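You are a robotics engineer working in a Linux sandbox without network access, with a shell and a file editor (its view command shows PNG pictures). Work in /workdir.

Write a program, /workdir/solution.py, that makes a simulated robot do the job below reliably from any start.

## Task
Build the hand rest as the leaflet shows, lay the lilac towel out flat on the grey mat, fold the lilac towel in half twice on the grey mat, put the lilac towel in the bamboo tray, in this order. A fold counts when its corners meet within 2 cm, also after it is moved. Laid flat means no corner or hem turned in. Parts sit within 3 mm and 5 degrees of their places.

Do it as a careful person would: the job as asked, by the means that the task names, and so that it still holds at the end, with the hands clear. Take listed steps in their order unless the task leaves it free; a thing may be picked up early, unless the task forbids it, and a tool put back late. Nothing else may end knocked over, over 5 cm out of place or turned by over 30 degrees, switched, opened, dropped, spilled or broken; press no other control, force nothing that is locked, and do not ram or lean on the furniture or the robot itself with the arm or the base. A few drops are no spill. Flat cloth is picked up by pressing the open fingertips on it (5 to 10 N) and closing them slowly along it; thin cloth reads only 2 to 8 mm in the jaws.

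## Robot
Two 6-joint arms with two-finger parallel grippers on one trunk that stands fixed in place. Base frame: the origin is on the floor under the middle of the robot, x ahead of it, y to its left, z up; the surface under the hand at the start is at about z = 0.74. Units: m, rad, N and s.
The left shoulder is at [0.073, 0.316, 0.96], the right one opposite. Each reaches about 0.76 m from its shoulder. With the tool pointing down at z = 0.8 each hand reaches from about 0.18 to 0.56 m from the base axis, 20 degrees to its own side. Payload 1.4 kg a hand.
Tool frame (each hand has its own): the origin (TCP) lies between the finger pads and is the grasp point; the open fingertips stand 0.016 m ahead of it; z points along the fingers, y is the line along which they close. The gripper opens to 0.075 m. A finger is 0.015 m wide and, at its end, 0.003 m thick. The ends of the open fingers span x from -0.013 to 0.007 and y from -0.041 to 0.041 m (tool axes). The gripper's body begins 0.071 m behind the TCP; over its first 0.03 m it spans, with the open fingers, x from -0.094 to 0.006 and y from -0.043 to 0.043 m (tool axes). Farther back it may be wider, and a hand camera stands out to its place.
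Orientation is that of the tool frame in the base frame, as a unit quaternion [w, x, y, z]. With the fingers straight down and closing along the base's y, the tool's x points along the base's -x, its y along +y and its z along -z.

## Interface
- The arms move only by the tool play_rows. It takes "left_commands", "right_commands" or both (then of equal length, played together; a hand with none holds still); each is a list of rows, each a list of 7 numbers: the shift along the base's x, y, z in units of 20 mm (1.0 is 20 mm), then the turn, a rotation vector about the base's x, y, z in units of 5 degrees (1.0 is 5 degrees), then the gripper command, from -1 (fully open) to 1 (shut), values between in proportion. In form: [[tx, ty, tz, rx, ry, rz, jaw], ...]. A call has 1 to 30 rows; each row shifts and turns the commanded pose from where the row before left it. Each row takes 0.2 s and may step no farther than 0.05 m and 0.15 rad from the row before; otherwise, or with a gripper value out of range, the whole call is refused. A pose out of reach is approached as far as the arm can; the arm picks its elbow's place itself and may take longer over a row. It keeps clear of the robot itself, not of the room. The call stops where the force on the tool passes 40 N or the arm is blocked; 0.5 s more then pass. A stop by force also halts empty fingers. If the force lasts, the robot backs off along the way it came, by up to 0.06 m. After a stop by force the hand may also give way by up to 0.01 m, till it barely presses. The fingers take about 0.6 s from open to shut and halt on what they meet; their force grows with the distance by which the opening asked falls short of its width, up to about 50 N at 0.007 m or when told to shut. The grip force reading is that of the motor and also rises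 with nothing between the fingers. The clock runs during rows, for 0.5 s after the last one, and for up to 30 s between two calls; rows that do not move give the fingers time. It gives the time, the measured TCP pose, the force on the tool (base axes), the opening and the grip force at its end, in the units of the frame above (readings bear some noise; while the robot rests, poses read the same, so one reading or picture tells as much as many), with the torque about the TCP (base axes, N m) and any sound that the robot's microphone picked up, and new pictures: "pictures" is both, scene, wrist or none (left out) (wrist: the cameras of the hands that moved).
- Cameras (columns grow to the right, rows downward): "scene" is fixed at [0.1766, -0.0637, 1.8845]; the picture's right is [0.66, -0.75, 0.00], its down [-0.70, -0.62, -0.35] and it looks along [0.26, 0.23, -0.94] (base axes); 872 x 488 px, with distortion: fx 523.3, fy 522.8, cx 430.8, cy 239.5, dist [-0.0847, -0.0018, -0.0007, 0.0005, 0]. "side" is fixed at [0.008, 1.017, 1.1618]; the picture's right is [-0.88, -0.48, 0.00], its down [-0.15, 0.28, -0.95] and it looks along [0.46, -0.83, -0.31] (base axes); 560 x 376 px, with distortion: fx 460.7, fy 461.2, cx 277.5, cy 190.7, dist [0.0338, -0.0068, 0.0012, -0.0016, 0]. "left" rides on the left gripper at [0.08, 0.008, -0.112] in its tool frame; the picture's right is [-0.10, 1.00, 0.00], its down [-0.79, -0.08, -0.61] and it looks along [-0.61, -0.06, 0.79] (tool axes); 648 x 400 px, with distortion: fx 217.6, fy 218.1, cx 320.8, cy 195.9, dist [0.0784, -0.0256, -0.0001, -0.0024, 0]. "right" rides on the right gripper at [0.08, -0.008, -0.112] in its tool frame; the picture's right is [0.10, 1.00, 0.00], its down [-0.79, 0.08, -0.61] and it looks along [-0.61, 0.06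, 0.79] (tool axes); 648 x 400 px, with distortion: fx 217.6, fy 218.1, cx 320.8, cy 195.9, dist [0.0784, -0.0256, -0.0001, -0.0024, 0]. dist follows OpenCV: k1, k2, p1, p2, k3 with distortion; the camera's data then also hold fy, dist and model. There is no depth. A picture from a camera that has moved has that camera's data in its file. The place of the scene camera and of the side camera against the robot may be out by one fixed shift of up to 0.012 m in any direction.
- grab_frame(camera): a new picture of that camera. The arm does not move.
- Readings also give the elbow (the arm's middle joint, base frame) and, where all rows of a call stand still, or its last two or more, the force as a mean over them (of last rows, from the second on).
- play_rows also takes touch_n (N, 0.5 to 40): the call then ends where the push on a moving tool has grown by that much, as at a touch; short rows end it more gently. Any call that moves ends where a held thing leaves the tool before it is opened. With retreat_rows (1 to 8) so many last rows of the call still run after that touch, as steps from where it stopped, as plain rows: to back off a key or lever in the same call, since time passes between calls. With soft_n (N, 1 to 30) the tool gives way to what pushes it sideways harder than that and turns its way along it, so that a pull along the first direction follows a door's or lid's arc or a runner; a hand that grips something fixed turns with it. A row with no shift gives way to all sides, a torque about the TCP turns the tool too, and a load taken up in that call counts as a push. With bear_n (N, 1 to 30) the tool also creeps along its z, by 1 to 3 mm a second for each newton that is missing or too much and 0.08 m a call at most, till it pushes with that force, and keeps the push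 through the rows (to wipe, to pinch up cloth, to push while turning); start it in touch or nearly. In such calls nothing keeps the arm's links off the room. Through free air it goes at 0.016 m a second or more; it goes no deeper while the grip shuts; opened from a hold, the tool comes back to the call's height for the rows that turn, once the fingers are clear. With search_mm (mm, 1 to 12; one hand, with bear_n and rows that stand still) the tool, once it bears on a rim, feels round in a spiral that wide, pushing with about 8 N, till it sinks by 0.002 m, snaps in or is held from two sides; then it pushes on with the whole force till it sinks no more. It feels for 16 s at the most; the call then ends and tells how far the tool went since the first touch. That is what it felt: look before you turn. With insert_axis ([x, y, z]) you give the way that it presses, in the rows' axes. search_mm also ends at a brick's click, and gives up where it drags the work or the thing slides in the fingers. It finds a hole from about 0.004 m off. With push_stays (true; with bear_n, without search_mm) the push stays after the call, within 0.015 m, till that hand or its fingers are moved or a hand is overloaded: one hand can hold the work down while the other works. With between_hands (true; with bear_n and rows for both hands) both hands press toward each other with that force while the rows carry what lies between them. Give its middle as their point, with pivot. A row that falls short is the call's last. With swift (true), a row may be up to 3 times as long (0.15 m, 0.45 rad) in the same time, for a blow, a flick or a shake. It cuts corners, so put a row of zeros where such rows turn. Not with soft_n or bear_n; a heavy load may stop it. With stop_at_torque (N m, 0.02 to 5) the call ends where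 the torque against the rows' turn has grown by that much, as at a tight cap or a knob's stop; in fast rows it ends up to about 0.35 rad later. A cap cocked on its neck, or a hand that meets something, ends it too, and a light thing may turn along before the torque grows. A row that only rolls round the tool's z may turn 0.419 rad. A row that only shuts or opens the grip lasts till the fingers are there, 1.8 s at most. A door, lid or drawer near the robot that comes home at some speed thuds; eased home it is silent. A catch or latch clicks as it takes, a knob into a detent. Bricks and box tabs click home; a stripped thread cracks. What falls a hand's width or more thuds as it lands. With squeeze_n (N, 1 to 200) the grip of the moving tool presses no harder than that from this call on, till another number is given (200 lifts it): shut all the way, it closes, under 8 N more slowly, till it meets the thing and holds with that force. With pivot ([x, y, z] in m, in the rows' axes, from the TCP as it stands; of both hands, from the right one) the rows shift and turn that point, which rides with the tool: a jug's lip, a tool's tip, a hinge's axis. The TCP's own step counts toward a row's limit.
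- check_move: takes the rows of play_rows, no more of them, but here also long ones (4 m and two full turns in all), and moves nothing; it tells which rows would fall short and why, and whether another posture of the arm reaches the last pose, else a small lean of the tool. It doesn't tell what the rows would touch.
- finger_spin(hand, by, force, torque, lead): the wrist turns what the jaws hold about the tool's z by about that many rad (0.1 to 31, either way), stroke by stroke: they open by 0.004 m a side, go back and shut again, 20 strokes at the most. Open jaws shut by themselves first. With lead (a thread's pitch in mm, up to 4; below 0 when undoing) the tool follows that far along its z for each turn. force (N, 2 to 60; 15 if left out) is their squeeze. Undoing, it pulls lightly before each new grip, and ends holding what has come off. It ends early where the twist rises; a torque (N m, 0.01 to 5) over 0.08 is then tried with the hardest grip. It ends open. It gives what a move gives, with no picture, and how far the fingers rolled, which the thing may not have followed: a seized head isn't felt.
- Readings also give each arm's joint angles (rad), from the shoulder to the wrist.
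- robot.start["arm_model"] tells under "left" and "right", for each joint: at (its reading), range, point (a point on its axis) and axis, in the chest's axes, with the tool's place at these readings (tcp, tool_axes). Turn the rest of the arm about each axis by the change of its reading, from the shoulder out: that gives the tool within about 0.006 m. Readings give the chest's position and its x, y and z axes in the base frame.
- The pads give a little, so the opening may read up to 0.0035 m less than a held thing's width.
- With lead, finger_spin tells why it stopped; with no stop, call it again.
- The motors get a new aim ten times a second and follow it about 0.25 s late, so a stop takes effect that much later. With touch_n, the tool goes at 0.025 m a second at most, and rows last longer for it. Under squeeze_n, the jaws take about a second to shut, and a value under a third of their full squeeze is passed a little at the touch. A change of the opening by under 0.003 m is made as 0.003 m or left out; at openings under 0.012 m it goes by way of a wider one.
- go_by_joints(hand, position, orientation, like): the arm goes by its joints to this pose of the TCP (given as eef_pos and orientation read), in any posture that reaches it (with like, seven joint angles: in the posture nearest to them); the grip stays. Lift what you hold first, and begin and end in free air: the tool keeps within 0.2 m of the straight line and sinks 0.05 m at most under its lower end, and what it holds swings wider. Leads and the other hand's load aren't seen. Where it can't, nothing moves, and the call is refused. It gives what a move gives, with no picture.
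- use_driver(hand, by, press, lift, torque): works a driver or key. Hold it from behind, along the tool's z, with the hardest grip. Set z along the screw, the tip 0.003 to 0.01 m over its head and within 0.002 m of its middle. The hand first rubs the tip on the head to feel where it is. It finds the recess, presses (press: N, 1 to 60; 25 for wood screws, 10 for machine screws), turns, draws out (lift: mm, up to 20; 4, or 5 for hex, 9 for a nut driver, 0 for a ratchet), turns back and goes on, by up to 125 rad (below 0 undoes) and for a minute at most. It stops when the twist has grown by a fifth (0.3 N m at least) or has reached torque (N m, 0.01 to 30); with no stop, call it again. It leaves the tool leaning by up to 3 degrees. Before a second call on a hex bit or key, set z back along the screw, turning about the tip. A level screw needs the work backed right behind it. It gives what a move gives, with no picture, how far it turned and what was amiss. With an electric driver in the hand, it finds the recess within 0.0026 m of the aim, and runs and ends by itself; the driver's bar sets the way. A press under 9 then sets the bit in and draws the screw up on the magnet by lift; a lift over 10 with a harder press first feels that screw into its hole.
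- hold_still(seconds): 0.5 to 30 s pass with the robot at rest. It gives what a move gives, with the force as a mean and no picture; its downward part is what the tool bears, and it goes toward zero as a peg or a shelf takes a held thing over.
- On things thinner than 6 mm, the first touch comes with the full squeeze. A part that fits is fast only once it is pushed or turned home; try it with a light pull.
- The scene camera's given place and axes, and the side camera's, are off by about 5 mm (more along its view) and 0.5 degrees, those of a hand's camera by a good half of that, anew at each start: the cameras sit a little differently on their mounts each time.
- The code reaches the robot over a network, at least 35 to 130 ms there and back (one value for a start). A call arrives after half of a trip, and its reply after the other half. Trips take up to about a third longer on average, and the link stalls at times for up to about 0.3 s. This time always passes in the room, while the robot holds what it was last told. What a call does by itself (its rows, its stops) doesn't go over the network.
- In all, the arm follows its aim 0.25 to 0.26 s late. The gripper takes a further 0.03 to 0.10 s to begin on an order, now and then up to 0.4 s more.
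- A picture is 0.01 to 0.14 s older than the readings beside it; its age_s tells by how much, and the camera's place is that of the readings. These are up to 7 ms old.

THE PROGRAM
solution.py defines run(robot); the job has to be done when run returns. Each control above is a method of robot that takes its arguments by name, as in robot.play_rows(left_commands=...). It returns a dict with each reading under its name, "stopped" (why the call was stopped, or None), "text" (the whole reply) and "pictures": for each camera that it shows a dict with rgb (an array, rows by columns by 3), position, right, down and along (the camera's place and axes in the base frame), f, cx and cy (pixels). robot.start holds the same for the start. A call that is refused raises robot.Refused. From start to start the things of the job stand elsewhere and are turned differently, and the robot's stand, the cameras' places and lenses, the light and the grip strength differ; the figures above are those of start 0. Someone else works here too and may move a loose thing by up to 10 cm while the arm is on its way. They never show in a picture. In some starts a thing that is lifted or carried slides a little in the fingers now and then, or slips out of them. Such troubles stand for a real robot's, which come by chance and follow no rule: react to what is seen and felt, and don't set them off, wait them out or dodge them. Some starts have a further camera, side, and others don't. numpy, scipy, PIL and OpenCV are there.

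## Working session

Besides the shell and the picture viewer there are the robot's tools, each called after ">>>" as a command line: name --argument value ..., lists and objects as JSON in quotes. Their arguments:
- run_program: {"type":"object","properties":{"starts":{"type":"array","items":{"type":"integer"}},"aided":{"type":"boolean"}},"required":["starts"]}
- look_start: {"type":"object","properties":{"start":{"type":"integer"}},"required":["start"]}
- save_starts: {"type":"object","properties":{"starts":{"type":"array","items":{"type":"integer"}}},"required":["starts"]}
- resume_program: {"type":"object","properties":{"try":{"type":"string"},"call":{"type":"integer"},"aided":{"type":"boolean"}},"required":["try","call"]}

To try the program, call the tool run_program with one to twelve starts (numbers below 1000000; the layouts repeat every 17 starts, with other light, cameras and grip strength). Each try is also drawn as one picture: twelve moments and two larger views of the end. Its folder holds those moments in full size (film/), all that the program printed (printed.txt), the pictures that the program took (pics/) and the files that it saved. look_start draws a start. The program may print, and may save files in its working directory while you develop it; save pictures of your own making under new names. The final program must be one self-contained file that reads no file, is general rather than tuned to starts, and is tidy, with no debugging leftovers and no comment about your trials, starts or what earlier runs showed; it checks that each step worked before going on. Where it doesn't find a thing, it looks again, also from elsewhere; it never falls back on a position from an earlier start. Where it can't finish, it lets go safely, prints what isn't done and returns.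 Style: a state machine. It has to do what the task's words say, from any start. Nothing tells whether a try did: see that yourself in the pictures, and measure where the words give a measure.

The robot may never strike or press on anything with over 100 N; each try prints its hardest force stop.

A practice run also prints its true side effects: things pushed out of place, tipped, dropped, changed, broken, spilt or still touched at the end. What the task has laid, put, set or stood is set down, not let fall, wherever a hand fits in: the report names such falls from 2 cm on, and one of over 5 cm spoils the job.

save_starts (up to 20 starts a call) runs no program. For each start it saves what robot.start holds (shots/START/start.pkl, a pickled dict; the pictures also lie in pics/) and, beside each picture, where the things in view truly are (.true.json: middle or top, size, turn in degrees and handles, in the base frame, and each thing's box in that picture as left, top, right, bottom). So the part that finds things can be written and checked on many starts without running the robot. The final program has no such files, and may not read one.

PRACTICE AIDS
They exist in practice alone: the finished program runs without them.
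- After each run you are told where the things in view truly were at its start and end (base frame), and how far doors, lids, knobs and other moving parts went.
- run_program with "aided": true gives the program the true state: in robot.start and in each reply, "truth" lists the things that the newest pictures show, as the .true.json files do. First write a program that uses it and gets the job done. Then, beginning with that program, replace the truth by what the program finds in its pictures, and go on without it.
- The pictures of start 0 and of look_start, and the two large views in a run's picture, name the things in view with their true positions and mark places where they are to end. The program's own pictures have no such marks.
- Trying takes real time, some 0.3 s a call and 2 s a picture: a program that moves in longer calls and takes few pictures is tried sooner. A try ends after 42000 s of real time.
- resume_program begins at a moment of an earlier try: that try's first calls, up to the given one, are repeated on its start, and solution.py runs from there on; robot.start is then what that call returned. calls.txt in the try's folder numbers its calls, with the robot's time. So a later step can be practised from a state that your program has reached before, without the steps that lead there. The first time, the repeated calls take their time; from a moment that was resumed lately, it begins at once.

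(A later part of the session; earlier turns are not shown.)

```bash
cd /workdir && wc -l src/*.py dev/j.py dev/x.py && cat src/60_towel.py src/65_towel_steps.py
```

```text
    47 src/00_head.py
   157 src/10_geom.py
   137 src/20_camera.py
   262 src/30_rig.py
   174 src/40_calib.py
   266 src/45_parts_sight.py
   158 src/50_towel_sight.py
   168 src/55_transfer.py
   257 src/57_assembly.py
   203 src/60_towel.py
   223 src/65_towel_steps.py
   204 src/90_job.py
    88 dev/j.py
    16 dev/x.py
  2360 total
# ---------------------------------------------------------------------------------------------
# Pinching cloth
# ---------------------------------------------------------------------------------------------

# The inner fingertip stands on the cloth at the point; the outer one begins a width away, lower by the step.
# Where inward is zero, both close evenly on the point.
Pinch = collections.namedtuple("Pinch", "cost hand point inward width step yaw tilt")

PINCH_DEPTHS = (0.024, 0.030, 0.036)
PRESS = 7.0


def pinch_pose(pinch, opening, height=0.0):
    lean = turn(np.arcsin(min(0.74, pinch.step / (opening + 0.003))) * np.cross(pinch.inward, UP))
    return tip_pose(pinch.point + height * UP - lean @ pinch.inward * opening / 2,
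                    lean @ tool_axes(pinch.yaw, pinch.tilt))


def shut_to(pinch):
    """The opening down to which the fingers slide along the table before they grip."""
    return 0.005 + 0.6 * pinch.step


def key_poses(pinch):
    return [pinch_pose(pinch, *at) for at in ((pinch.width, 0.0), (shut_to(pinch), 0.0), (pinch.width, 0.05))]


def is_reached(pinch):
    return all(pinch.hand.reaches(*pose) for pose in key_poses(pinch))


def is_clear(pinch, boxes):
    return all(clearance(pose.points(hand_shape(pinch.width)), boxes) > 0.006 for pose in key_poses(pinch))


def plan_pinch(hand, edge, boxes, depth=PINCH_DEPTHS[0], step=0.002, askew=0.6, cost=lambda pinch: 0.0):
    """The best way to stand one finger so deep inside an edge or corner and the other just outside, or None."""
    point, width = at_height(edge.tip + depth * edge.inward, MAT_Z + step), depth + 0.008 + step / 2
    radial, pinches = azimuth(hand.side, point), []
    for half, off in itertools.product((-1, 1), np.linspace(-askew, askew, 1 + 2 * round(askew / 0.075))):
        inward = turn(off * UP) @ edge.inward
        roll = wrap(heading(inward) + half * np.pi / 2 - radial)
        for tilt in np.arange(0, 0.7, 0.05) if abs(roll) < 1.95 else []:
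            pinch = Pinch(tilt + 1.5 * abs(off) + 0.05 * abs(roll), hand, point, inward, width, step, radial + roll, tilt)
            if is_reached(pinch):
                if is_clear(pinch, boxes):
                    pinches.append(pinch._replace(cost=pinch.cost + cost(pinch)))
                break
    return min(pinches, key=lambda pinch: pinch.cost, default=None)


def stand_over(rig, places, height=0.1):
    """Takes each open hand to where its camera looks down on a point, with the given yaw."""
    routes = {}
    for hand, (point, yaw) in places.items():
        hand.opening = OPEN
        tips = at_height(point, MAT_Z + height)
        tips -= 0.1 * np.clip(hand.least_tilt(tips, tool_axes(yaw)), 0.0, 0.6) * bearing(azimuth(hand.side, tips))
        pose = hand.route([tips], [tool_axes(yaw)])[0]
        is_near = norm((hand.fingertips - point)[:2]) < 0.33 and hand.position[2] < TRAVEL_Z + 0.02
        routes[hand.side] = [pose] if is_near else hand.way_to(*pose)
    if rig.follow(routes):
        raise Trouble("a hand did not get over the towel")


def closing_rows(pinch):
    """Rows that slide the outer fingertip along the table up to the inner one, ever more slowly."""
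    openings = shut_to(pinch) + (min(pinch.width, pinch.hand.width) - shut_to(pinch)) * np.linspace(1, 0, 11) ** 1.4
    poses = [pinch.hand.read_for(*pinch_pose(pinch, opening)) for opening in openings]
    return [row_for(after[0] - before[0], turn_between(before[1], after[1]), opening)
            for before, after, opening in zip(poses, poses[1:], openings[1:])]


def pinch_up(rig, pinches, least=0.001, squeeze=200):
    """Presses the inner fingertips on the cloth, slides the outer ones slowly up to them, grips and lifts a little.

    Jaws that read less than the least have not got enough cloth, and open again."""
    for pinch in pinches:
        pinch.hand.opening = pinch.width
    if rig.follow({p.hand.side: [pinch_pose(p, p.width, 0.045), pinch_pose(p, p.width, 0.02)] for p in pinches}):
        raise Trouble("a hand did not get down to the towel")
    for pinch in pinches:
        pinch.hand.move(*pinch_pose(pinch, pinch.width, MAT_Z + pinch.step - 0.014 - pinch.point[2]), touch_n=4)
    LOG("touch", *[p.hand.fingertips for p in pinches])
    rig.play({p.hand.side: [row_for(0 * X, 0 * X, p.width)] * 2 for p in pinches}, bear_n=PRESS, squeeze_n=squeeze)
    LOG("bear", *[p.hand.fingertips for p in pinches])
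    for _ in range(3):
        stopped = rig.play({p.hand.side: closing_rows(p) for p in pinches}, bear_n=PRESS)
        if "left the tool" not in (stopped or "") or min(p.hand.width for p in pinches) < 0.016:
            break
    for pinch in pinches:
        pinch.hand.opening = 0.0
    rig.play({p.hand.side: [row_for(0 * X, 0 * X, 0.0)] * 2 for p in pinches})
    LOG("shut", *[p.hand.fingertips for p in pinches])
    rig.follow({p.hand.side: [p.hand.pose.raised(0.015)] for p in pinches}, speed=0.05)
    rig.note("pinched")
    for pinch in pinches:
        if pinch.hand.width < least:
            pinch.hand.move(*pinch.hand.pose.raised(-0.01))
            let_go(rig, {pinch.hand: -pinch.inward})


def carry(rig, ways, speed=0.15):
    """Moves the fingertips of each hand through its points, with its orientations there, and checks the hold.

    The last leg is a call of its own, which takes up what the soft joints have left over."""
    routes = {hand: hand.route(*way) for hand, way in ways.items()}
    for legs in (slice(0, -1), slice(-1, None)):
        stopped = rig.follow({hand.side: route[legs] for hand, route in routes.items()}, speed=speed)
        if "left the tool" in (stopped or "") or not all(hand.holds for hand in ways):
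            raise Trouble("the towel slipped out of the fingers")
        if stopped and any(norm(hand.position - route[legs][-1].middle) > 0.025 for hand, route in routes.items()):
            raise Trouble("a hand with the towel was stopped on its way")
    LOG("off", *[hand.fingertips - way[0][-1] for hand, way in ways.items()])


def let_go(rig, outward, sweep=0.0, opening=0.036):
    """Opens the outer fingers while the inner ones stay, then draws the hands outward by the sweep, and up."""
    for hand in outward:
        hand.opening = opening
    rig.play({hand.side: [row_for(0.004 * away, 0 * X, width) for width in np.linspace(0.012, opening, 4)]
              for hand, away in outward.items()})
    rig.follow({hand.side: [Solid(hand.position + sweep * away + rise * UP, hand.axes) for rise in (0.004, 0.06)]
                for hand, away in outward.items()}, speed=0.12)


def put_cloth_down(rig, middle):
    """Lays whatever cloth the hands still hold down across this place on the mat, and lets go."""
    holding = [hand for hand in rig.hands.values() if hand.holds and hand.fingertips[2] > MAT_Z + 0.05]
    if holding:
        start = np.mean([hand.fingertips for hand in holding], 0)
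        shift = at_height(middle - 0.12 * X, MAT_Z + 0.02) - start
        with contextlib.suppress(Trouble):
            carry(rig, {hand: upright(hand, hand.fingertips + np.linspace(0 * X, shift, 7)[1:], tool_yaw(hand.axes))
                        for hand in holding})
    for hand in rig.hands.values():
        if hand.opening == 0.0:
            hand.grip(0.04, rows=3)


def close_look(hand, corners):
    """The corners as the hand's own camera sees them from above."""
    view, seen = hand.look(), []
    for corner in corners:
        outline = Outline.find(view, Chart.around(corner.tip, 0.075, 0.001))
        near = [found for found in (outline.corners(0.035) if outline else [])
                if norm(found.tip - corner.tip) < 0.03 and found.inward @ corner.inward > 0.5]
        if not near:
            raise Trouble("a corner of the towel is not where it was")
        seen.append(max(near, key=lambda found: found.score * np.exp(-norm(found.tip - corner.tip) / 0.02)))
        LOG("look", hand.side, seen[-1].tip, seen[-1].tip - corner.tip, seen[-1].score)
    return seen


def plan_corners(corners, boxes, depth=PINCH_DEPTHS[0], earlier=None):
    """A pinch for each hand's corner that keeps it off the other hand and near its earlier yaw; None if none."""
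    def cost(pinch):
        camera = pinch.point - 0.11 * bearing(pinch.yaw)
        crowding = sum(5 * max(0.0, 0.22 - norm((camera - corner.tip)[:2]))
                       for hand, corner in corners.items() if hand is not pinch.hand)
        return crowding + (2.0 * (abs(wrap(pinch.yaw - earlier[pinch.hand].yaw)) > 0.9) if earlier else 0.0)

    pinches = {hand: plan_pinch(hand, corner, boxes, depth, cost=cost) for hand, corner in corners.items()}
    return None if None in pinches.values() else pinches


def take_corners(rig, corners, boxes):
    """Pinches each hand's corner by its tip, a little deeper each time that it misses; gives the pinches."""
    corners, pinches = dict(corners), plan_corners(corners, boxes)
    for depth in PINCH_DEPTHS if pinches else []:
        free = [hand for hand in corners if not hand.holds]
        stand_over(rig, {hand: (pinches[hand].point, pinches[hand].yaw) for hand in free})
        for hand in free:
            corners[hand], = close_look(hand, [corners[hand]])
        closer = plan_corners(corners, boxes, depth, pinches)
        if closer is None:
            break
        pinches.update({hand: closer[hand] for hand in free})
        pinch_up(rig, [pinches[hand] for hand in free])
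        if all(hand.holds for hand in corners):
            return pinches
    raise Trouble("a corner of the towel could not be pinched")


def upright(hand, points, yaws):
    """The points, and orientations with the fingers down at these yaws or as near as the wrist can roll."""
    radial = np.array([azimuth(hand.side, point) for point in points])
    return points, [tool_axes(yaw) for yaw in np.clip(yaws, radial - 1.8, radial + 1.8)]


def arch(start, end, rise):
    """Points from one place over to another; they come down gently, so that cloth stays taut behind the hand."""
    shares = np.array([0.05, 0.15, 0.3, 0.45, 0.6, 0.75, 0.88, 1.0])[:, None]
    heights = np.array([0.3, 0.7, 1.0, 0.95, 0.72, 0.42, 0.18, 0.0])[:, None]
    return start + shares * (end - start) + rise * heights * UP


def hem_yaw(pinch, hem, goal_hem, goal_inward):
    """The yaw that has the pinched corner lying untwisted when its hem and inside point the new ways."""
    tab = bearing(pinch.yaw) * np.sign(bearing(pinch.yaw) @ hem)
    goal_tab = np.cross(UP, goal_inward) * np.sign(np.cross(UP, goal_inward) @ goal_hem)
    return (pinch.yaw + wrap(heading(goal_hem) - heading(hem))
            + wrap(heading(goal_tab) - heading(goal_hem)) - wrap(heading(tab) - heading(hem)))
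# ---------------------------------------------------------------------------------------------
# Spreading, folding and putting away
# ---------------------------------------------------------------------------------------------

# The towel's outline when flat, folded once and folded twice: depth, width, and how far it may be off.
FLAT, HALF, QUARTER = (0.296, 0.296, 0.014), (0.151, 0.302, 0.016), (0.151, 0.160, 0.020)
# The inner layer of the second fold has the shorter way round; the first fold is skewed to share that out.
SKEW = 0.009
PAR = dict(xleft=0.011, xright=0.006, left=-0.020, right=0.003, z1=0.023, h1=0.085, in2=0.013, x2=-0.007, z2=0.028, h2=0.08, d2=0.024,
           d3=0.023, s3=0.002, z3=0.025, o3=0.065, f3=200, t3=0.15)


def spread_middle(mat):
    """Where on the mat the flat towel is best reached by both hands."""
    return placed([np.clip(0.43 - mat[0], -0.035, -0.015), np.clip(-0.02 - mat[1], -0.022, 0.022), 0.0], mat)


def hem_pairs(rig, towel, boxes):
    """Pairs of corners that seem to have one hem between them, one for each hand, with a score."""
    for first, second in itertools.permutations(towel.corners(), 2):
        score = first.score * second.score * np.exp(-((towel.between(first, second) - 0.28) / 0.05) ** 2)
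        score *= ramp(np.array(towel.area / TOWEL ** 2), 0.45, 0.7)
        right, left = sorted((first, second), key=lambda corner: corner.tip[1])
        across, corners = left.tip - right.tip, {rig.left: left, rig.right: right}
        if score > 0.01 and norm(across) > 0.16 and across[1] > 0.3 * norm(across):
            pinches = plan_corners(corners, boxes)
            if pinches:
                yield score / (1 + sum(pinch.cost for pinch in pinches.values()) / 2), corners


def hang_and_lay(rig, corners, boxes, middle):
    """Lifts the towel by two corners till it hangs free, and lays it down toward the robot round the middle."""
    pinches = take_corners(rig, corners, boxes)
    left, right = rig.left.fingertips, rig.right.fingertips
    start = np.r_[(left + right) / 2 + 0.04 * UP, heading(left - right), norm(left - right)]
    span, near = TOWEL - 0.028, middle[0] - TOWEL / 2 + 0.014
    top = np.array([near + TOWEL + 0.05, middle[1], MAT_Z + TOWEL + 0.025, np.pi / 2, span])
    low = np.array([near + 0.03, middle[1], MAT_Z + 0.03, np.pi / 2, span])
    rise = np.linspace(start, top, 8)
    rise[:, 2] = start[2] + (top[2] - start[2]) * np.sin(np.linspace(0, np.pi / 2, 8))
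    way = np.vstack([rise, np.linspace(top, low, 9)[1:], low - [0.03, 0, 0.025, 0, 0]])
    up, down, outward = {}, {}, {}
    for hand, pinch in pinches.items():
        sign = SIGN[hand.side]
        points = np.array([step[:3] + sign * step[4] / 2 * bearing(step[3]) for step in way])
        outward[hand] = unit(sign * Y - X)
        last = hem_yaw(pinch, sign * unit(right - left), -sign * Y, -outward[hand])
        hanging = last + sign * np.pi / 4
        yaws = np.r_[np.linspace(pinch.yaw, hanging, 8), np.linspace(hanging, last, 9)]
        yaws = sign * np.minimum(sign * yaws, max(0.7, sign * pinch.yaw))
        up[hand], down[hand] = upright(hand, points[:8], yaws[:8]), upright(hand, points[8:], yaws[8:])
    carry(rig, up, speed=0.18)
    rig.note("hang")
    carry(rig, down)
    rig.note("laid")
    let_go(rig, outward, 0.014)


def drag_goal(hand, towel, edge, middle, boxes):
    """Where to pull a place on the towel's edge so that the rest comes to lie round the middle."""
    direction = unit(at_height(middle - towel.middle - 0.08 * edge.inward, 0.0))
    for distance in np.arange(0.19, -0.2, -0.015):
        goal = at_height(middle + distance * direction, MAT_Z)
        axes = tool_axes(azimuth(hand.side, goal))
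        if hand.least_tilt(goal, axes) < 0.75 and clearance(goal[None] + 0.02 * UP, boxes) > 0.07:
            return goal
    return middle


def drags(rig, towel, middle, boxes):
    """Corners that a hand can pull across the table, with a score and the goal; the leading ones score most."""
    for corner, hand in itertools.product(towel.corners(), rig.hands.values()):
        pinch = plan_pinch(hand, corner, boxes)
        if pinch:
            goal = drag_goal(hand, towel, corner, middle, boxes)
            leading = 0.6 + 0.4 * unit(corner.tip - towel.middle) @ unit(goal - towel.middle)
            yield corner.score * leading * min(1.0, norm(goal - corner.tip) / 0.3 + 0.3) / (1 + pinch.cost), hand, corner, goal


def drag(rig, pinch, goal, middle):
    """Pulls the pinched cloth across the table to the goal, so that the rest trails behind it and opens.

    Where the goal is too near for that, the towel is first lifted high and taken back."""
    hand = pinch.hand
    start, steps = hand.fingertips, np.linspace(0, 1, 9)[:, None]
    back = at_height(middle - 0.08 * unit(goal - middle), MAT_Z + 0.34)
    if norm(goal - start) < 0.2:
        points = np.vstack([np.linspace(start, back, 5)[1:], np.linspace(back, goal + 0.03 * UP, 6)[1:]])
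    else:
        points = start + steps * (goal - start) + (0.03 + 0.04 * np.sin(np.pi * steps)) * UP
    points = np.vstack([points, goal + 0.006 * UP])
    swing = wrap(heading(points[-4] - goal) - heading(pinch.inward))
    way = upright(hand, points, pinch.yaw + swing * np.minimum(1, np.linspace(0, 2, len(points))))
    carry(rig, {hand: way})
    rig.note("dragged")
    let_go(rig, {hand: turn((tool_yaw(way[1][-1]) - pinch.yaw) * UP) @ -pinch.inward}, 0.014)


def plan_ridge(rig, towel, middle, boxes, avoid):
    """A pinch with both fingers on the cloth, for when no corner can be had; None if there is none."""
    pinches = []
    for point, hand in itertools.product(towel.points[::25], rig.hands.values()):
        spot = point + 0.045 * unit(towel.middle - point)
        across = bearing(azimuth(hand.side, spot) + np.pi / 2)
        pinch = plan_pinch(hand, Corner(spot, across, 0.0, 0.0, 0), boxes, 0.02, 0.0, 0.0)
        if pinch:
            cost = pinch.cost + 2 * norm(spot - middle) + sum(norm(spot - other) < 0.07 for other in avoid)
            pinches.append(pinch._replace(cost=cost, point=pinch.point + 0.025 * UP, width=0.04))
    return min(pinches, key=lambda pinch: pinch.cost, default=None)


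def fold_once(rig, towel, boxes):
    """Folds the far hem onto the near one, with a hand at each corner."""
    near_right, far_right, far_left, near_left = towel.frame_corners()
    targets = {rig.left: near_left, rig.right: near_right}
    stand_over(rig, {hand: (corner.tip + 0.03 * X, SIGN[hand.side] * 0.6) for hand, corner in targets.items()})
    targets = {hand: close_look(hand, [corner])[0] for hand, corner in targets.items()}
    across = unit(targets[rig.left].tip - targets[rig.right].tip)
    ways, outward = {}, {}
    for hand, pinch in take_corners(rig, {rig.left: far_left, rig.right: far_right}, boxes).items():
        hem = -SIGN[hand.side] * across
        inward = unit(hem + np.cross(across, UP))
        end = at_height(targets[hand].tip + PAR["x"+hand.side] * np.cross(across, UP) + PAR[hand.side] * across, MAT_Z + PAR["z1"])
        yaw = next((yaw for yaw in np.linspace(hem_yaw(pinch, hem, hem, inward), pinch.yaw, 12)
                    if abs(hand.least_tilt(end, tool_axes(yaw))) < 0.35), pinch.yaw)
        points = arch(hand.fingertips - 0.01 * UP, end, PAR["h1"])
        ways[hand] = upright(hand, points, np.linspace(pinch.yaw, yaw, len(points)))
        outward[hand] = -inward
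    carry(rig, ways, speed=0.12)
    rig.note("folded")
    let_go(rig, outward)


def edge_between(first, second):
    """The middle of the edge from one corner anticlockwise to the next."""
    return Corner((first.tip + second.tip) / 2, np.cross(UP, unit(second.tip - first.tip)), np.pi, 1.0, 0)


def look_at_edge(hand, edge, z):
    """The middle of the folded towel's short edge as the hand's own camera sees it."""
    stand_over(hand.rig, {hand: (edge.tip, 0.0)}, 0.14)
    outline = Outline.find(hand.look(), Chart.around(edge.tip, 0.13, 0.001), z)
    seen = outline and outline.edge_near(edge, TOWEL / 2)
    if not seen:
        raise Trouble("an edge of the towel is not where it was")
    LOG("edge", hand.side, seen.tip, seen.tip - edge.tip, seen.inward)
    return seen


def fold_again(rig, towel, boxes):
    """Folds the left edge of the doubled towel onto its right edge, with one hand at the middle of that edge."""
    near_right, far_right, far_left, near_left = towel.frame_corners()
    edge, target = edge_between(far_left, near_left), edge_between(near_right, far_right)
    LOG("scene edges", *[(towel.edge_near(e, TOWEL / 2) or e).tip for e in (target, edge)])

    def plan(hand, edge):
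        return plan_pinch(hand, edge, boxes, PAR["d2"], 0.005, 0.0, lambda pinch: 2 * abs(wrap(pinch.yaw)))

    def cost(hand):
        pinch = plan(hand, edge)
        return pinch.cost + 1.5 * abs(hand.least_tilt(target.tip + 0.03 * (target.inward + UP), tool_axes(0.0))) if pinch else np.inf

    hand = min(rig.hands.values(), key=cost)
    target = look_at_edge(hand, target, 0.749)
    pinch = plan(hand, look_at_edge(hand, edge, 0.749))
    if pinch is None:
        raise Trouble("the doubled towel's edge is out of reach")
    pinch_up(rig, [pinch], 0.0032)
    if not hand.holds:
        raise Trouble("both layers of the doubled towel could not be pinched")
    points = arch(hand.fingertips - 0.01 * UP, at_height(target.tip + PAR["in2"] * target.inward + PAR["x2"] * np.cross(target.inward, UP), MAT_Z + PAR["z2"]), PAR["h2"])
    spin = wrap(heading(-target.inward) - heading(pinch.inward))
    carry(rig, {hand: (points, [tool_axes(pinch.yaw + spin * share, pinch.tilt * (1 - share))
                                for share in np.linspace(0, 1, len(points))])}, speed=0.12)
    rig.note("folded")
    let_go(rig, {hand: -target.inward})


def squeeze_corners(hand, corner, boxes):
    """Stands a finger on each side of the folded towel's four corners and closes them, which holds every layer."""
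    yaw = heading(corner.inward)
    stand_over(hand.rig, {hand: (corner.tip + 0.02 * corner.inward, yaw)})
    outline = Outline.find(hand.look(), Chart.around(corner.tip, 0.09, 0.001), 0.748)
    seen = outline and outline.corner_near(corner)
    if not seen:
        raise Trouble("the folded towel's corners are not where they were")
    LOG("stack", seen.tip, seen.tip - corner.tip)
    point = at_height(seen.tip + turn(yaw * UP) @ [PAR["d3"], PAR["s3"], 0.0], MAT_Z)
    for tilt in sorted(np.arange(-0.7, 0.9, 0.05), key=lambda tilt: abs(tilt - PAR["t3"])):
        pinch = Pinch(tilt, hand, point, 0 * X, OPEN, 0.0, yaw, tilt)
        if is_reached(pinch) and is_clear(pinch, boxes):
            pinch_up(hand.rig, [pinch], 0.005, PAR["f3"])
            break
    if not hand.holds:
        raise Trouble("the fingers did not get all layers of the folded towel")


def way_into(hand, tray):
    """The way from high over the tray's far left corner down to its near right one, with its orientations."""
    inward = bearing(tray.yaw + np.pi / 4)
    axes, end = tool_axes(heading(inward), 0.15), at_height(tray.middle - 0.1 * inward, TRAY_Z)
    length = next((length for length in np.arange(0.22, 0.12, -0.01)
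                   if hand.least_tilt(end + length * inward + 0.25 * UP, axes) < 0.9), 0.12)
    steps = ((1.0, 0.25), (1.0, 0.21), (0.8, 0.165), (0.6, 0.12), (0.4, 0.08), (0.2, PAR["z3"] + 0.01), (0.0, PAR["z3"]))
    return [end + share * length * inward + height * UP for share, height in steps], [axes] * len(steps)


def put_in_tray(rig, towel, tray, mat, boxes):
    """Lifts the folded towel by its four corners till it hangs, and draws it down into the tray along the diagonal."""
    hand, corner = rig.right, towel.frame_corners()[0]
    squeeze_corners(hand, corner, boxes)
    top = at_height(corner.tip + 0.14 * corner.inward, MAT_Z + 0.25)
    carry(rig, {hand: (np.linspace(hand.fingertips, top, 6)[1:], [hand.axes] * 5)}, speed=0.12)
    for _ in range(4):
        points, orientations = way_into(hand, tray)
        carry(rig, {hand: (np.linspace(hand.fingertips, points[0], 4)[1:], orientations[:3])})
        aimed, tray = tray, find_tray(rig.scene(), mat) or tray
        if norm(tray.middle - aimed.middle) < 0.015:
            break
    rig.note("over")
    carry(rig, {hand: (points[1:], orientations[1:])}, speed=0.1)
    rig.note("down")
    let_go(rig, {hand: 0 * X}, opening=PAR["o3"])
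```

```bash
cd /workdir && cat src/90_job.py && cat dev/j.py && cat b.sh build.sh
```

```text
# ---------------------------------------------------------------------------------------------
# The job
# ---------------------------------------------------------------------------------------------

class Job:
    """The state machine: each state is a method that does one step and gives the next state.

    After every step, and after every trouble, a survey finds out from a new picture how things stand."""

    MOST_TRIES = {"find_the_mat": 4, "calibrate_arms": 3, "survey_parts": 32, "survey_towel": 40, "spread_towel": 10, "put_away": 4}
    GOALS = ("build the hand rest", "lay the towel out flat", "fold the towel once", "fold the towel again",
             "put the towel in the tray")

    def __init__(self, robot):
        self.robot, self.rig = robot, Rig(robot)
        self.tries, self.done = collections.Counter(), 0
        self.mat = self.bench = self.plan = self.towel = self.tray = None
        self.uncalibrated, self.cushion_pressed = list(self.rig.hands.values()), False
        self.folds, self.tried_places = 0, []

    def run(self):
        state = self.find_the_mat
        while state:
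            name = state.__name__
            self.tries[name] += 1
            if self.tries[name] > self.MOST_TRIES.get(name, 12):
                break
            try:
                state = self.step(state)
            except (Trouble, self.robot.Refused) as trouble:
                print("%s: %s" % (name.replace("_", " "), trouble))
                state = self.recover
        if state:
            self.let_go_safely()
            print("Not done: " + ", ".join(self.GOALS[self.done:]))

    def step(self, state):
        return state()

    def let_go_safely(self):
        with contextlib.suppress(Trouble, self.robot.Refused):
            if self.done:
                put_cloth_down(self.rig, spread_middle(self.mat))
            self.rig.park()

    def recover(self):
        self.tries["recover"] = 0
        self.let_go_safely()
        if self.uncalibrated:
            return self.calibrate_arms if self.mat is not None else self.find_the_mat
        return self.survey_towel if self.done else self.survey_parts

    # Getting ready

    def find_the_mat(self):
        self.rig.park()
        view = self.rig.grab("scene")
        found = find_mat(view)
        if found is None:
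            raise Trouble("the mat does not show")
        self.mat, self.rig.scene_change = found
        self.rig.greys["scene"] = mat_colour([view.nudged(self.rig.scene_change)], self.mat)
        return self.calibrate_arms

    def calibrate_arms(self):
        self.uncalibrated = [hand for hand in self.uncalibrated if not calibrate(hand, self.mat)]
        if self.uncalibrated and self.tries["calibrate_arms"] < self.MOST_TRIES["calibrate_arms"]:
            return self.calibrate_arms
        self.uncalibrated = []
        return self.survey_parts

    # The hand rest

    def survey_parts(self):
        hand = self.rig.left
        self.rig.park()
        self.bench = bench = Bench(self.rig.scene(), self.mat, self.bench)
        if bench.topped and self.cushion_pressed:
            self.done = 1
            return self.survey_towel
        self.cushion_pressed = False
        if bench.foot is None or bench.cushion is None or not (bench.posts or all(bench.filled)):
            raise Trouble("not all parts of the hand rest show")
        if bench.topped:
            return self.move_cushion_aside
        if not any(bench.filled) and self.tries["move_cushion_aside"] + self.tries["place_foot"] < 5:
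            if cushion_is_in_the_way(hand, bench):
                return self.move_cushion_aside
            self.plan = plan_foot(hand, bench)
            if self.plan:
                return self.place_foot
        if all(bench.filled):
            return self.fit_cushion
        return self.fit_post if stands(self.next_post) else self.stand_post

    @property
    def next_post(self):
        """The loose post nearest to the foot, but rather one that has not been tried where it is."""
        return min(self.bench.posts, key=lambda post: norm(post.middle - self.bench.foot.middle)
                   + sum(norm(post.middle - place) < 0.015 for place in self.tried_places) // 2)

    def move_cushion_aside(self):
        shelve_cushion(self.rig.left, self.bench)
        return self.survey_parts

    def place_foot(self):
        move_foot(self.rig.left, self.plan)
        return self.survey_parts

    def stand_post(self):
        post = self.next_post
        self.tried_places.append(post.middle)
        stand_post_up(self.rig.left, self.bench, post)
        return self.survey_parts

    def fit_post(self):
        post = self.next_post
        self.tried_places.append(post.middle)
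        fit_one_post(self.rig.left, self.bench, post)
        return self.survey_parts

    def fit_cushion(self):
        fit_the_cushion(self.rig.left, self.bench)
        self.cushion_pressed, self.tried_places = True, []
        return self.survey_parts

    # The towel

    @property
    def boxes(self):
        return self.bench.obstacles() + rim_of(self.tray) + [drop_before(self.mat)]

    def survey_towel(self):
        self.rig.park()
        view = self.rig.scene()
        self.tray = find_tray(view, self.mat) or self.tray
        self.towel = towel = Outline.find(view, Chart(self.mat[:2] + [-0.32, -0.65], self.mat[:2] + [0.42, 0.35], 0.002))
        if towel is None or self.tray is None:
            raise Trouble("the towel or the tray does not show")
        if self.folds == 2 and norm((towel.middle - self.tray.middle)[:2]) < 0.05:
            return self.check_tray
        on_mat = towel.beyond(Solid.level(self.mat[:3], self.mat[3]), MAT_SIZE) < 0.004
        for folds, shape, state in ((2, QUARTER, self.put_away), (1, HALF, self.second_fold), (0, FLAT, self.first_fold)):
            if folds <= self.folds and on_mat and towel.is_rectangle(*shape):
                self.folds, self.done = folds, 2 + folds
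                return state
        self.folds, self.done = 0, 1
        return self.spread_towel

    def freshness(self, *corners):
        """Less for corners at places where the towel was tried before and has stayed."""
        return 0.3 ** sum(norm(corner.tip - place) < 0.012 for corner in corners for place in self.tried_places)

    def spread_towel(self):
        rig, towel, boxes, middle = self.rig, self.towel, self.boxes, spread_middle(self.mat)
        score, corners = max(((score * self.freshness(*corners.values()), corners)
                              for score, corners in hem_pairs(rig, towel, boxes)), key=lambda pair: pair[0],
                             default=(0.0, None))
        LOG("pair", score, *[c.tip for c in (corners or {}).values()])
        if score > 0.04:
            self.tried_places += [corner.tip for corner in corners.values()]
            hang_and_lay(rig, corners, boxes, middle)
            return self.survey_towel
        score, hand, corner, goal = max(((score * self.freshness(corner), hand, corner, goal)
                                         for score, hand, corner, goal in drags(rig, towel, middle, boxes)),
                                        key=lambda choice: choice[0], default=(0.0, None, None, None))
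        if score > 0.01:
            LOG("drag", score, hand.side, corner.tip, goal)
            self.tried_places.append(corner.tip)
            drag(rig, take_corners(rig, {hand: corner}, boxes)[hand], goal, middle)
            return self.survey_towel
        pinch = plan_ridge(rig, towel, middle, boxes, self.tried_places)
        if pinch is None:
            raise Trouble("the towel is out of reach")
        LOG("ridge", pinch.hand.side, pinch.point)
        self.tried_places.append(pinch.point)
        stand_over(rig, {pinch.hand: (pinch.point, pinch.yaw)})
        pinch_up(rig, [pinch])
        edge = Corner(pinch.point, unit(towel.middle - pinch.point), 0.0, 0.0, 0)
        drag(rig, pinch, drag_goal(pinch.hand, towel, edge, middle, boxes), middle)
        return self.survey_towel

    def first_fold(self):
        self.folds = 1
        fold_once(self.rig, self.towel, self.boxes)
        return self.survey_towel

    def second_fold(self):
        self.folds = 2
        fold_again(self.rig, self.towel, self.boxes)
        return self.survey_towel

    def put_away(self):
        put_in_tray(self.rig, self.towel, self.tray, self.mat, self.boxes)
        return self.survey_towel

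    def check_tray(self):
        self.towel.is_rectangle(*QUARTER)
        LOG("beyond", self.towel.beyond(self.tray, TRAY))
        return None


def run(robot):
    Job(robot).run()
import os, pickle, time, glob, copy, traceback, builtins
np.set_printoptions(precision=3, suppress=True, linewidth=200)
def print(*a,**k):
    with open('log.txt','a') as f: builtins.print(*a,file=f,**k)
START=int(os.getcwd().split('start')[-1].split('_')[0]) if 'start' in os.getcwd() else -1
class Spy:
    def __init__(s,robot): s.r=robot; s.start=robot.start; s.Refused=robot.Refused; s.n=0; s.truth={}; s.t=0; s.note(robot.start); s.last=None
    def note(s,rep):
        tr=rep.get('truth') or []
        for t in tr:
            if t['name']!='gold post': s.truth[t['name']]=t
        s.truth['posts']=[t for t in tr if t['name']=='gold post']
        s.t=rep.get('time',s.t)
    def __getattr__(s,k):
        def f(**kw):
            rep=getattr(s.r,k)(**kw); s.n+=1; s.note(rep)
            open('texts.txt','a').write(f"--- {s.n} {k} { {a:(len(b) if a.endswith('commands') else b) for a,b in kw.items()} }\n{rep.get('text','')[:1500]}\n")
            if 'out of reach' in rep.get('text',''): print('   !!',s.n,[l[:170] for l in rep['text'].split('\n') if 'out of reach' in l])
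            if rep.get('stopped') and 'touch_n' not in kw: print('   !stop',s.n,rep['stopped'][:150])
            return rep
        return f
def fmt(x):
    if isinstance(x,Plan): return f'plan(from {fmt(x.thing)} to {fmt(x.goal)} lift {x.lift} cost {x.grip.cost:.2f} w {x.grip.width})'
    if isinstance(x,Solid): return f"<{' '.join('%.1f'%v for v in x.middle*1000)} | {' '.join('%.1f'%v for v in np.degrees(turn_between(np.eye(3),x.axes)))}>"
    if isinstance(x,np.ndarray): return '('+' '.join('%.0f'%v for v in x.ravel()*1000)+')'
    return f'{x:.3g}' if isinstance(x,float) else str(x)
class DevJob(Job):
    STOP=None
    def __init__(s,robot):
        s.spy=Spy(robot); Job.__init__(s,s.spy); rig=s.rig; s.k=0; s.t0=time.time(); s.tmat=None
        rig.note=s.note; rig.log=s.log; globals()['LOG']=s.log; s.first=None; s.tag='x'
        scene=rig.scene
        def sc():
            v=scene(); s.keep(s.tag,'scene',v); return v
        rig.scene=sc
        if 'grey mat' in s.spy.truth: s.tmat=np.r_[s.spy.truth['grey mat']['top'],0]
        t=robot.start['time']
        if t>1:
            fs=glob.glob(f'/workdir/my/state/{START}_*.pkl'); q=np.r_[robot.start['left_joint angles'],robot.start['right_joint angles']]
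            f=min(fs,key=lambda f:abs(float(f.split('_')[-1][:-4])-t)); S=pickle.load(open(f,'rb')); print('resumed',f,t)
            s.first=S.pop('state'); s.spy.n=S.pop('n'); rig.scene_change,rig.greys,c=S.pop('rig'); s.__dict__.update(S); s.uncalibrated=[]
            s.tray=s.tray and Solid(*s.tray)
            if s.bench:
                b=s.bench; s.bench=B=Bench.__new__(Bench); B.foot=b['foot'] and Solid(*b['foot']); B.cushion=b['cushion'] and Solid(*b['cushion']); B.filled=b['filled']; B.posts=[]
            for a in SIDES: rig.hands[a].errors,rig.hands[a].mount,rig.hands[a].opening=c[a]
    def log(s,*a): print(f'[{s.spy.n}]',*map(fmt,a))
    def mine(s,p): return placed(np.array(p)-s.tmat[:3],s.mat)
    def keep(s,tag,c,v):
        s.k+=1; n=f's{s.k:03d}_{tag}_{c}'; cv2.imwrite(n+'.png',v.image[:,:,::-1].astype(np.uint8))
        pickle.dump((v.image.astype(np.uint8),v.position,v.axes,v.lens,np.packbits(v.hidden),s.spy.truth.get('lilac towel'),s.mat,s.tmat,v.grey,dict(s.spy.truth)),open(n+'.pkl','wb'))
    def note(s,tag,*more):
        hs=[h for h in s.rig.hands.values() if h.opening==0 or h in more]
        if s.tmat is not None:
            for h in hs: s.keep(tag,h.side,h.look())
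        print(f'[{s.spy.n}]',tag,f's{s.k}',*[f"{h.side[0]} p={fmt(h.fingertips)} w={h.width*1000:.1f}" for h in hs]); s.truth(False)
    def truth(s,parts=True):
        T=s.spy.truth
        if s.tmat is None or s.mat is None: return
        if s.done and 'lilac towel' in T:
            t=T['lilac towel']; c=s.mine(t['own_corners'])
            print('     T open',t['lies_open'],*map(fmt,c),'gaps',[int(1000*norm((a-b)[:2])) for i,a in enumerate(c[:3]) for b in c[i+1:]] if s.folds or s.tag=='first_fold' else '')
        else:
            m=lambda t:fmt(s.mine(t['centre']))
            print('     T',*[f"{n[-7:]}{m(T[n])}y{T[n]['yaw']:.0f}t{T[n]['tilt']}" for n in ('hand rest foot','wrist cushion') if n in T],*[f"{m(t)}t{t['tilt']}" for t in T['posts']])
    def step(s,state):
        if s.first: state=getattr(s,s.first); s.first=None
        s.tag=name=state.__name__
        if name.startswith('survey'):
            b=s.bench and dict(foot=s.bench.foot and tuple(s.bench.foot),cushion=s.bench.cushion and tuple(s.bench.cushion),filled=s.bench.filled)
            rig=s.rig; S=dict(state=name,n=s.spy.n,rig=(rig.scene_change,rig.greys,{a:(h.errors,h.mount,h.opening) for a,h in rig.hands.items()}),bench=b,
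                   **{k:getattr(s,k) for k in 'mat tmat folds done cushion_pressed'.split()},tray=s.tray and tuple(s.tray))
            pickle.dump(S,open(f'/workdir/my/state/{START}_{s.spy.t:.1f}.pkl','wb'))
        print(f'== {name} call {s.spy.n} t={s.spy.t} real={time.time()-s.t0:.0f}')
        try: nxt=state()
        except (Trouble,s.spy.Refused):
            s.note('trouble'); raise
        except Exception:
            print('CRASH',traceback.format_exc()); return None
        if name.startswith('survey'): print(f'   s{s.k}',f'area {s.towel.area/TOWEL**2:.2f}' if s.towel else (s.bench.filled,[int(stands(p)) for p in s.bench.posts])); s.truth()
        if nxt and s.STOP and s.STOP(nxt.__name__): return None
        return nxt
def run(robot):
    DevJob(robot).run()
def variant():
    n=0
    while True:
        try: os.mkdir(f'/workdir/my/var/{n}'); return n
        except FileExistsError: n+=1
#!/bin/bash
cd /workdir; cat dev/j.py dev/x.py > dev/_t.py; ./build.sh dev/_t.py
#!/bin/bash
cd /workdir
python3 - "$@" <<'PY'
import sys,glob
parts=[open(f).read().strip('\n') for f in sorted(glob.glob('src/*.py'))]
open('lib.py','w').write('\n\n\n'.join(parts)+'\n')
parts+=[open(f).read().strip('\n') for f in sys.argv[1:]]
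open('solution.py','w').write('\n\n\n'.join(parts)+'\n')
PY
python3 -m py_compile solution.py && wc -l solution.py
```

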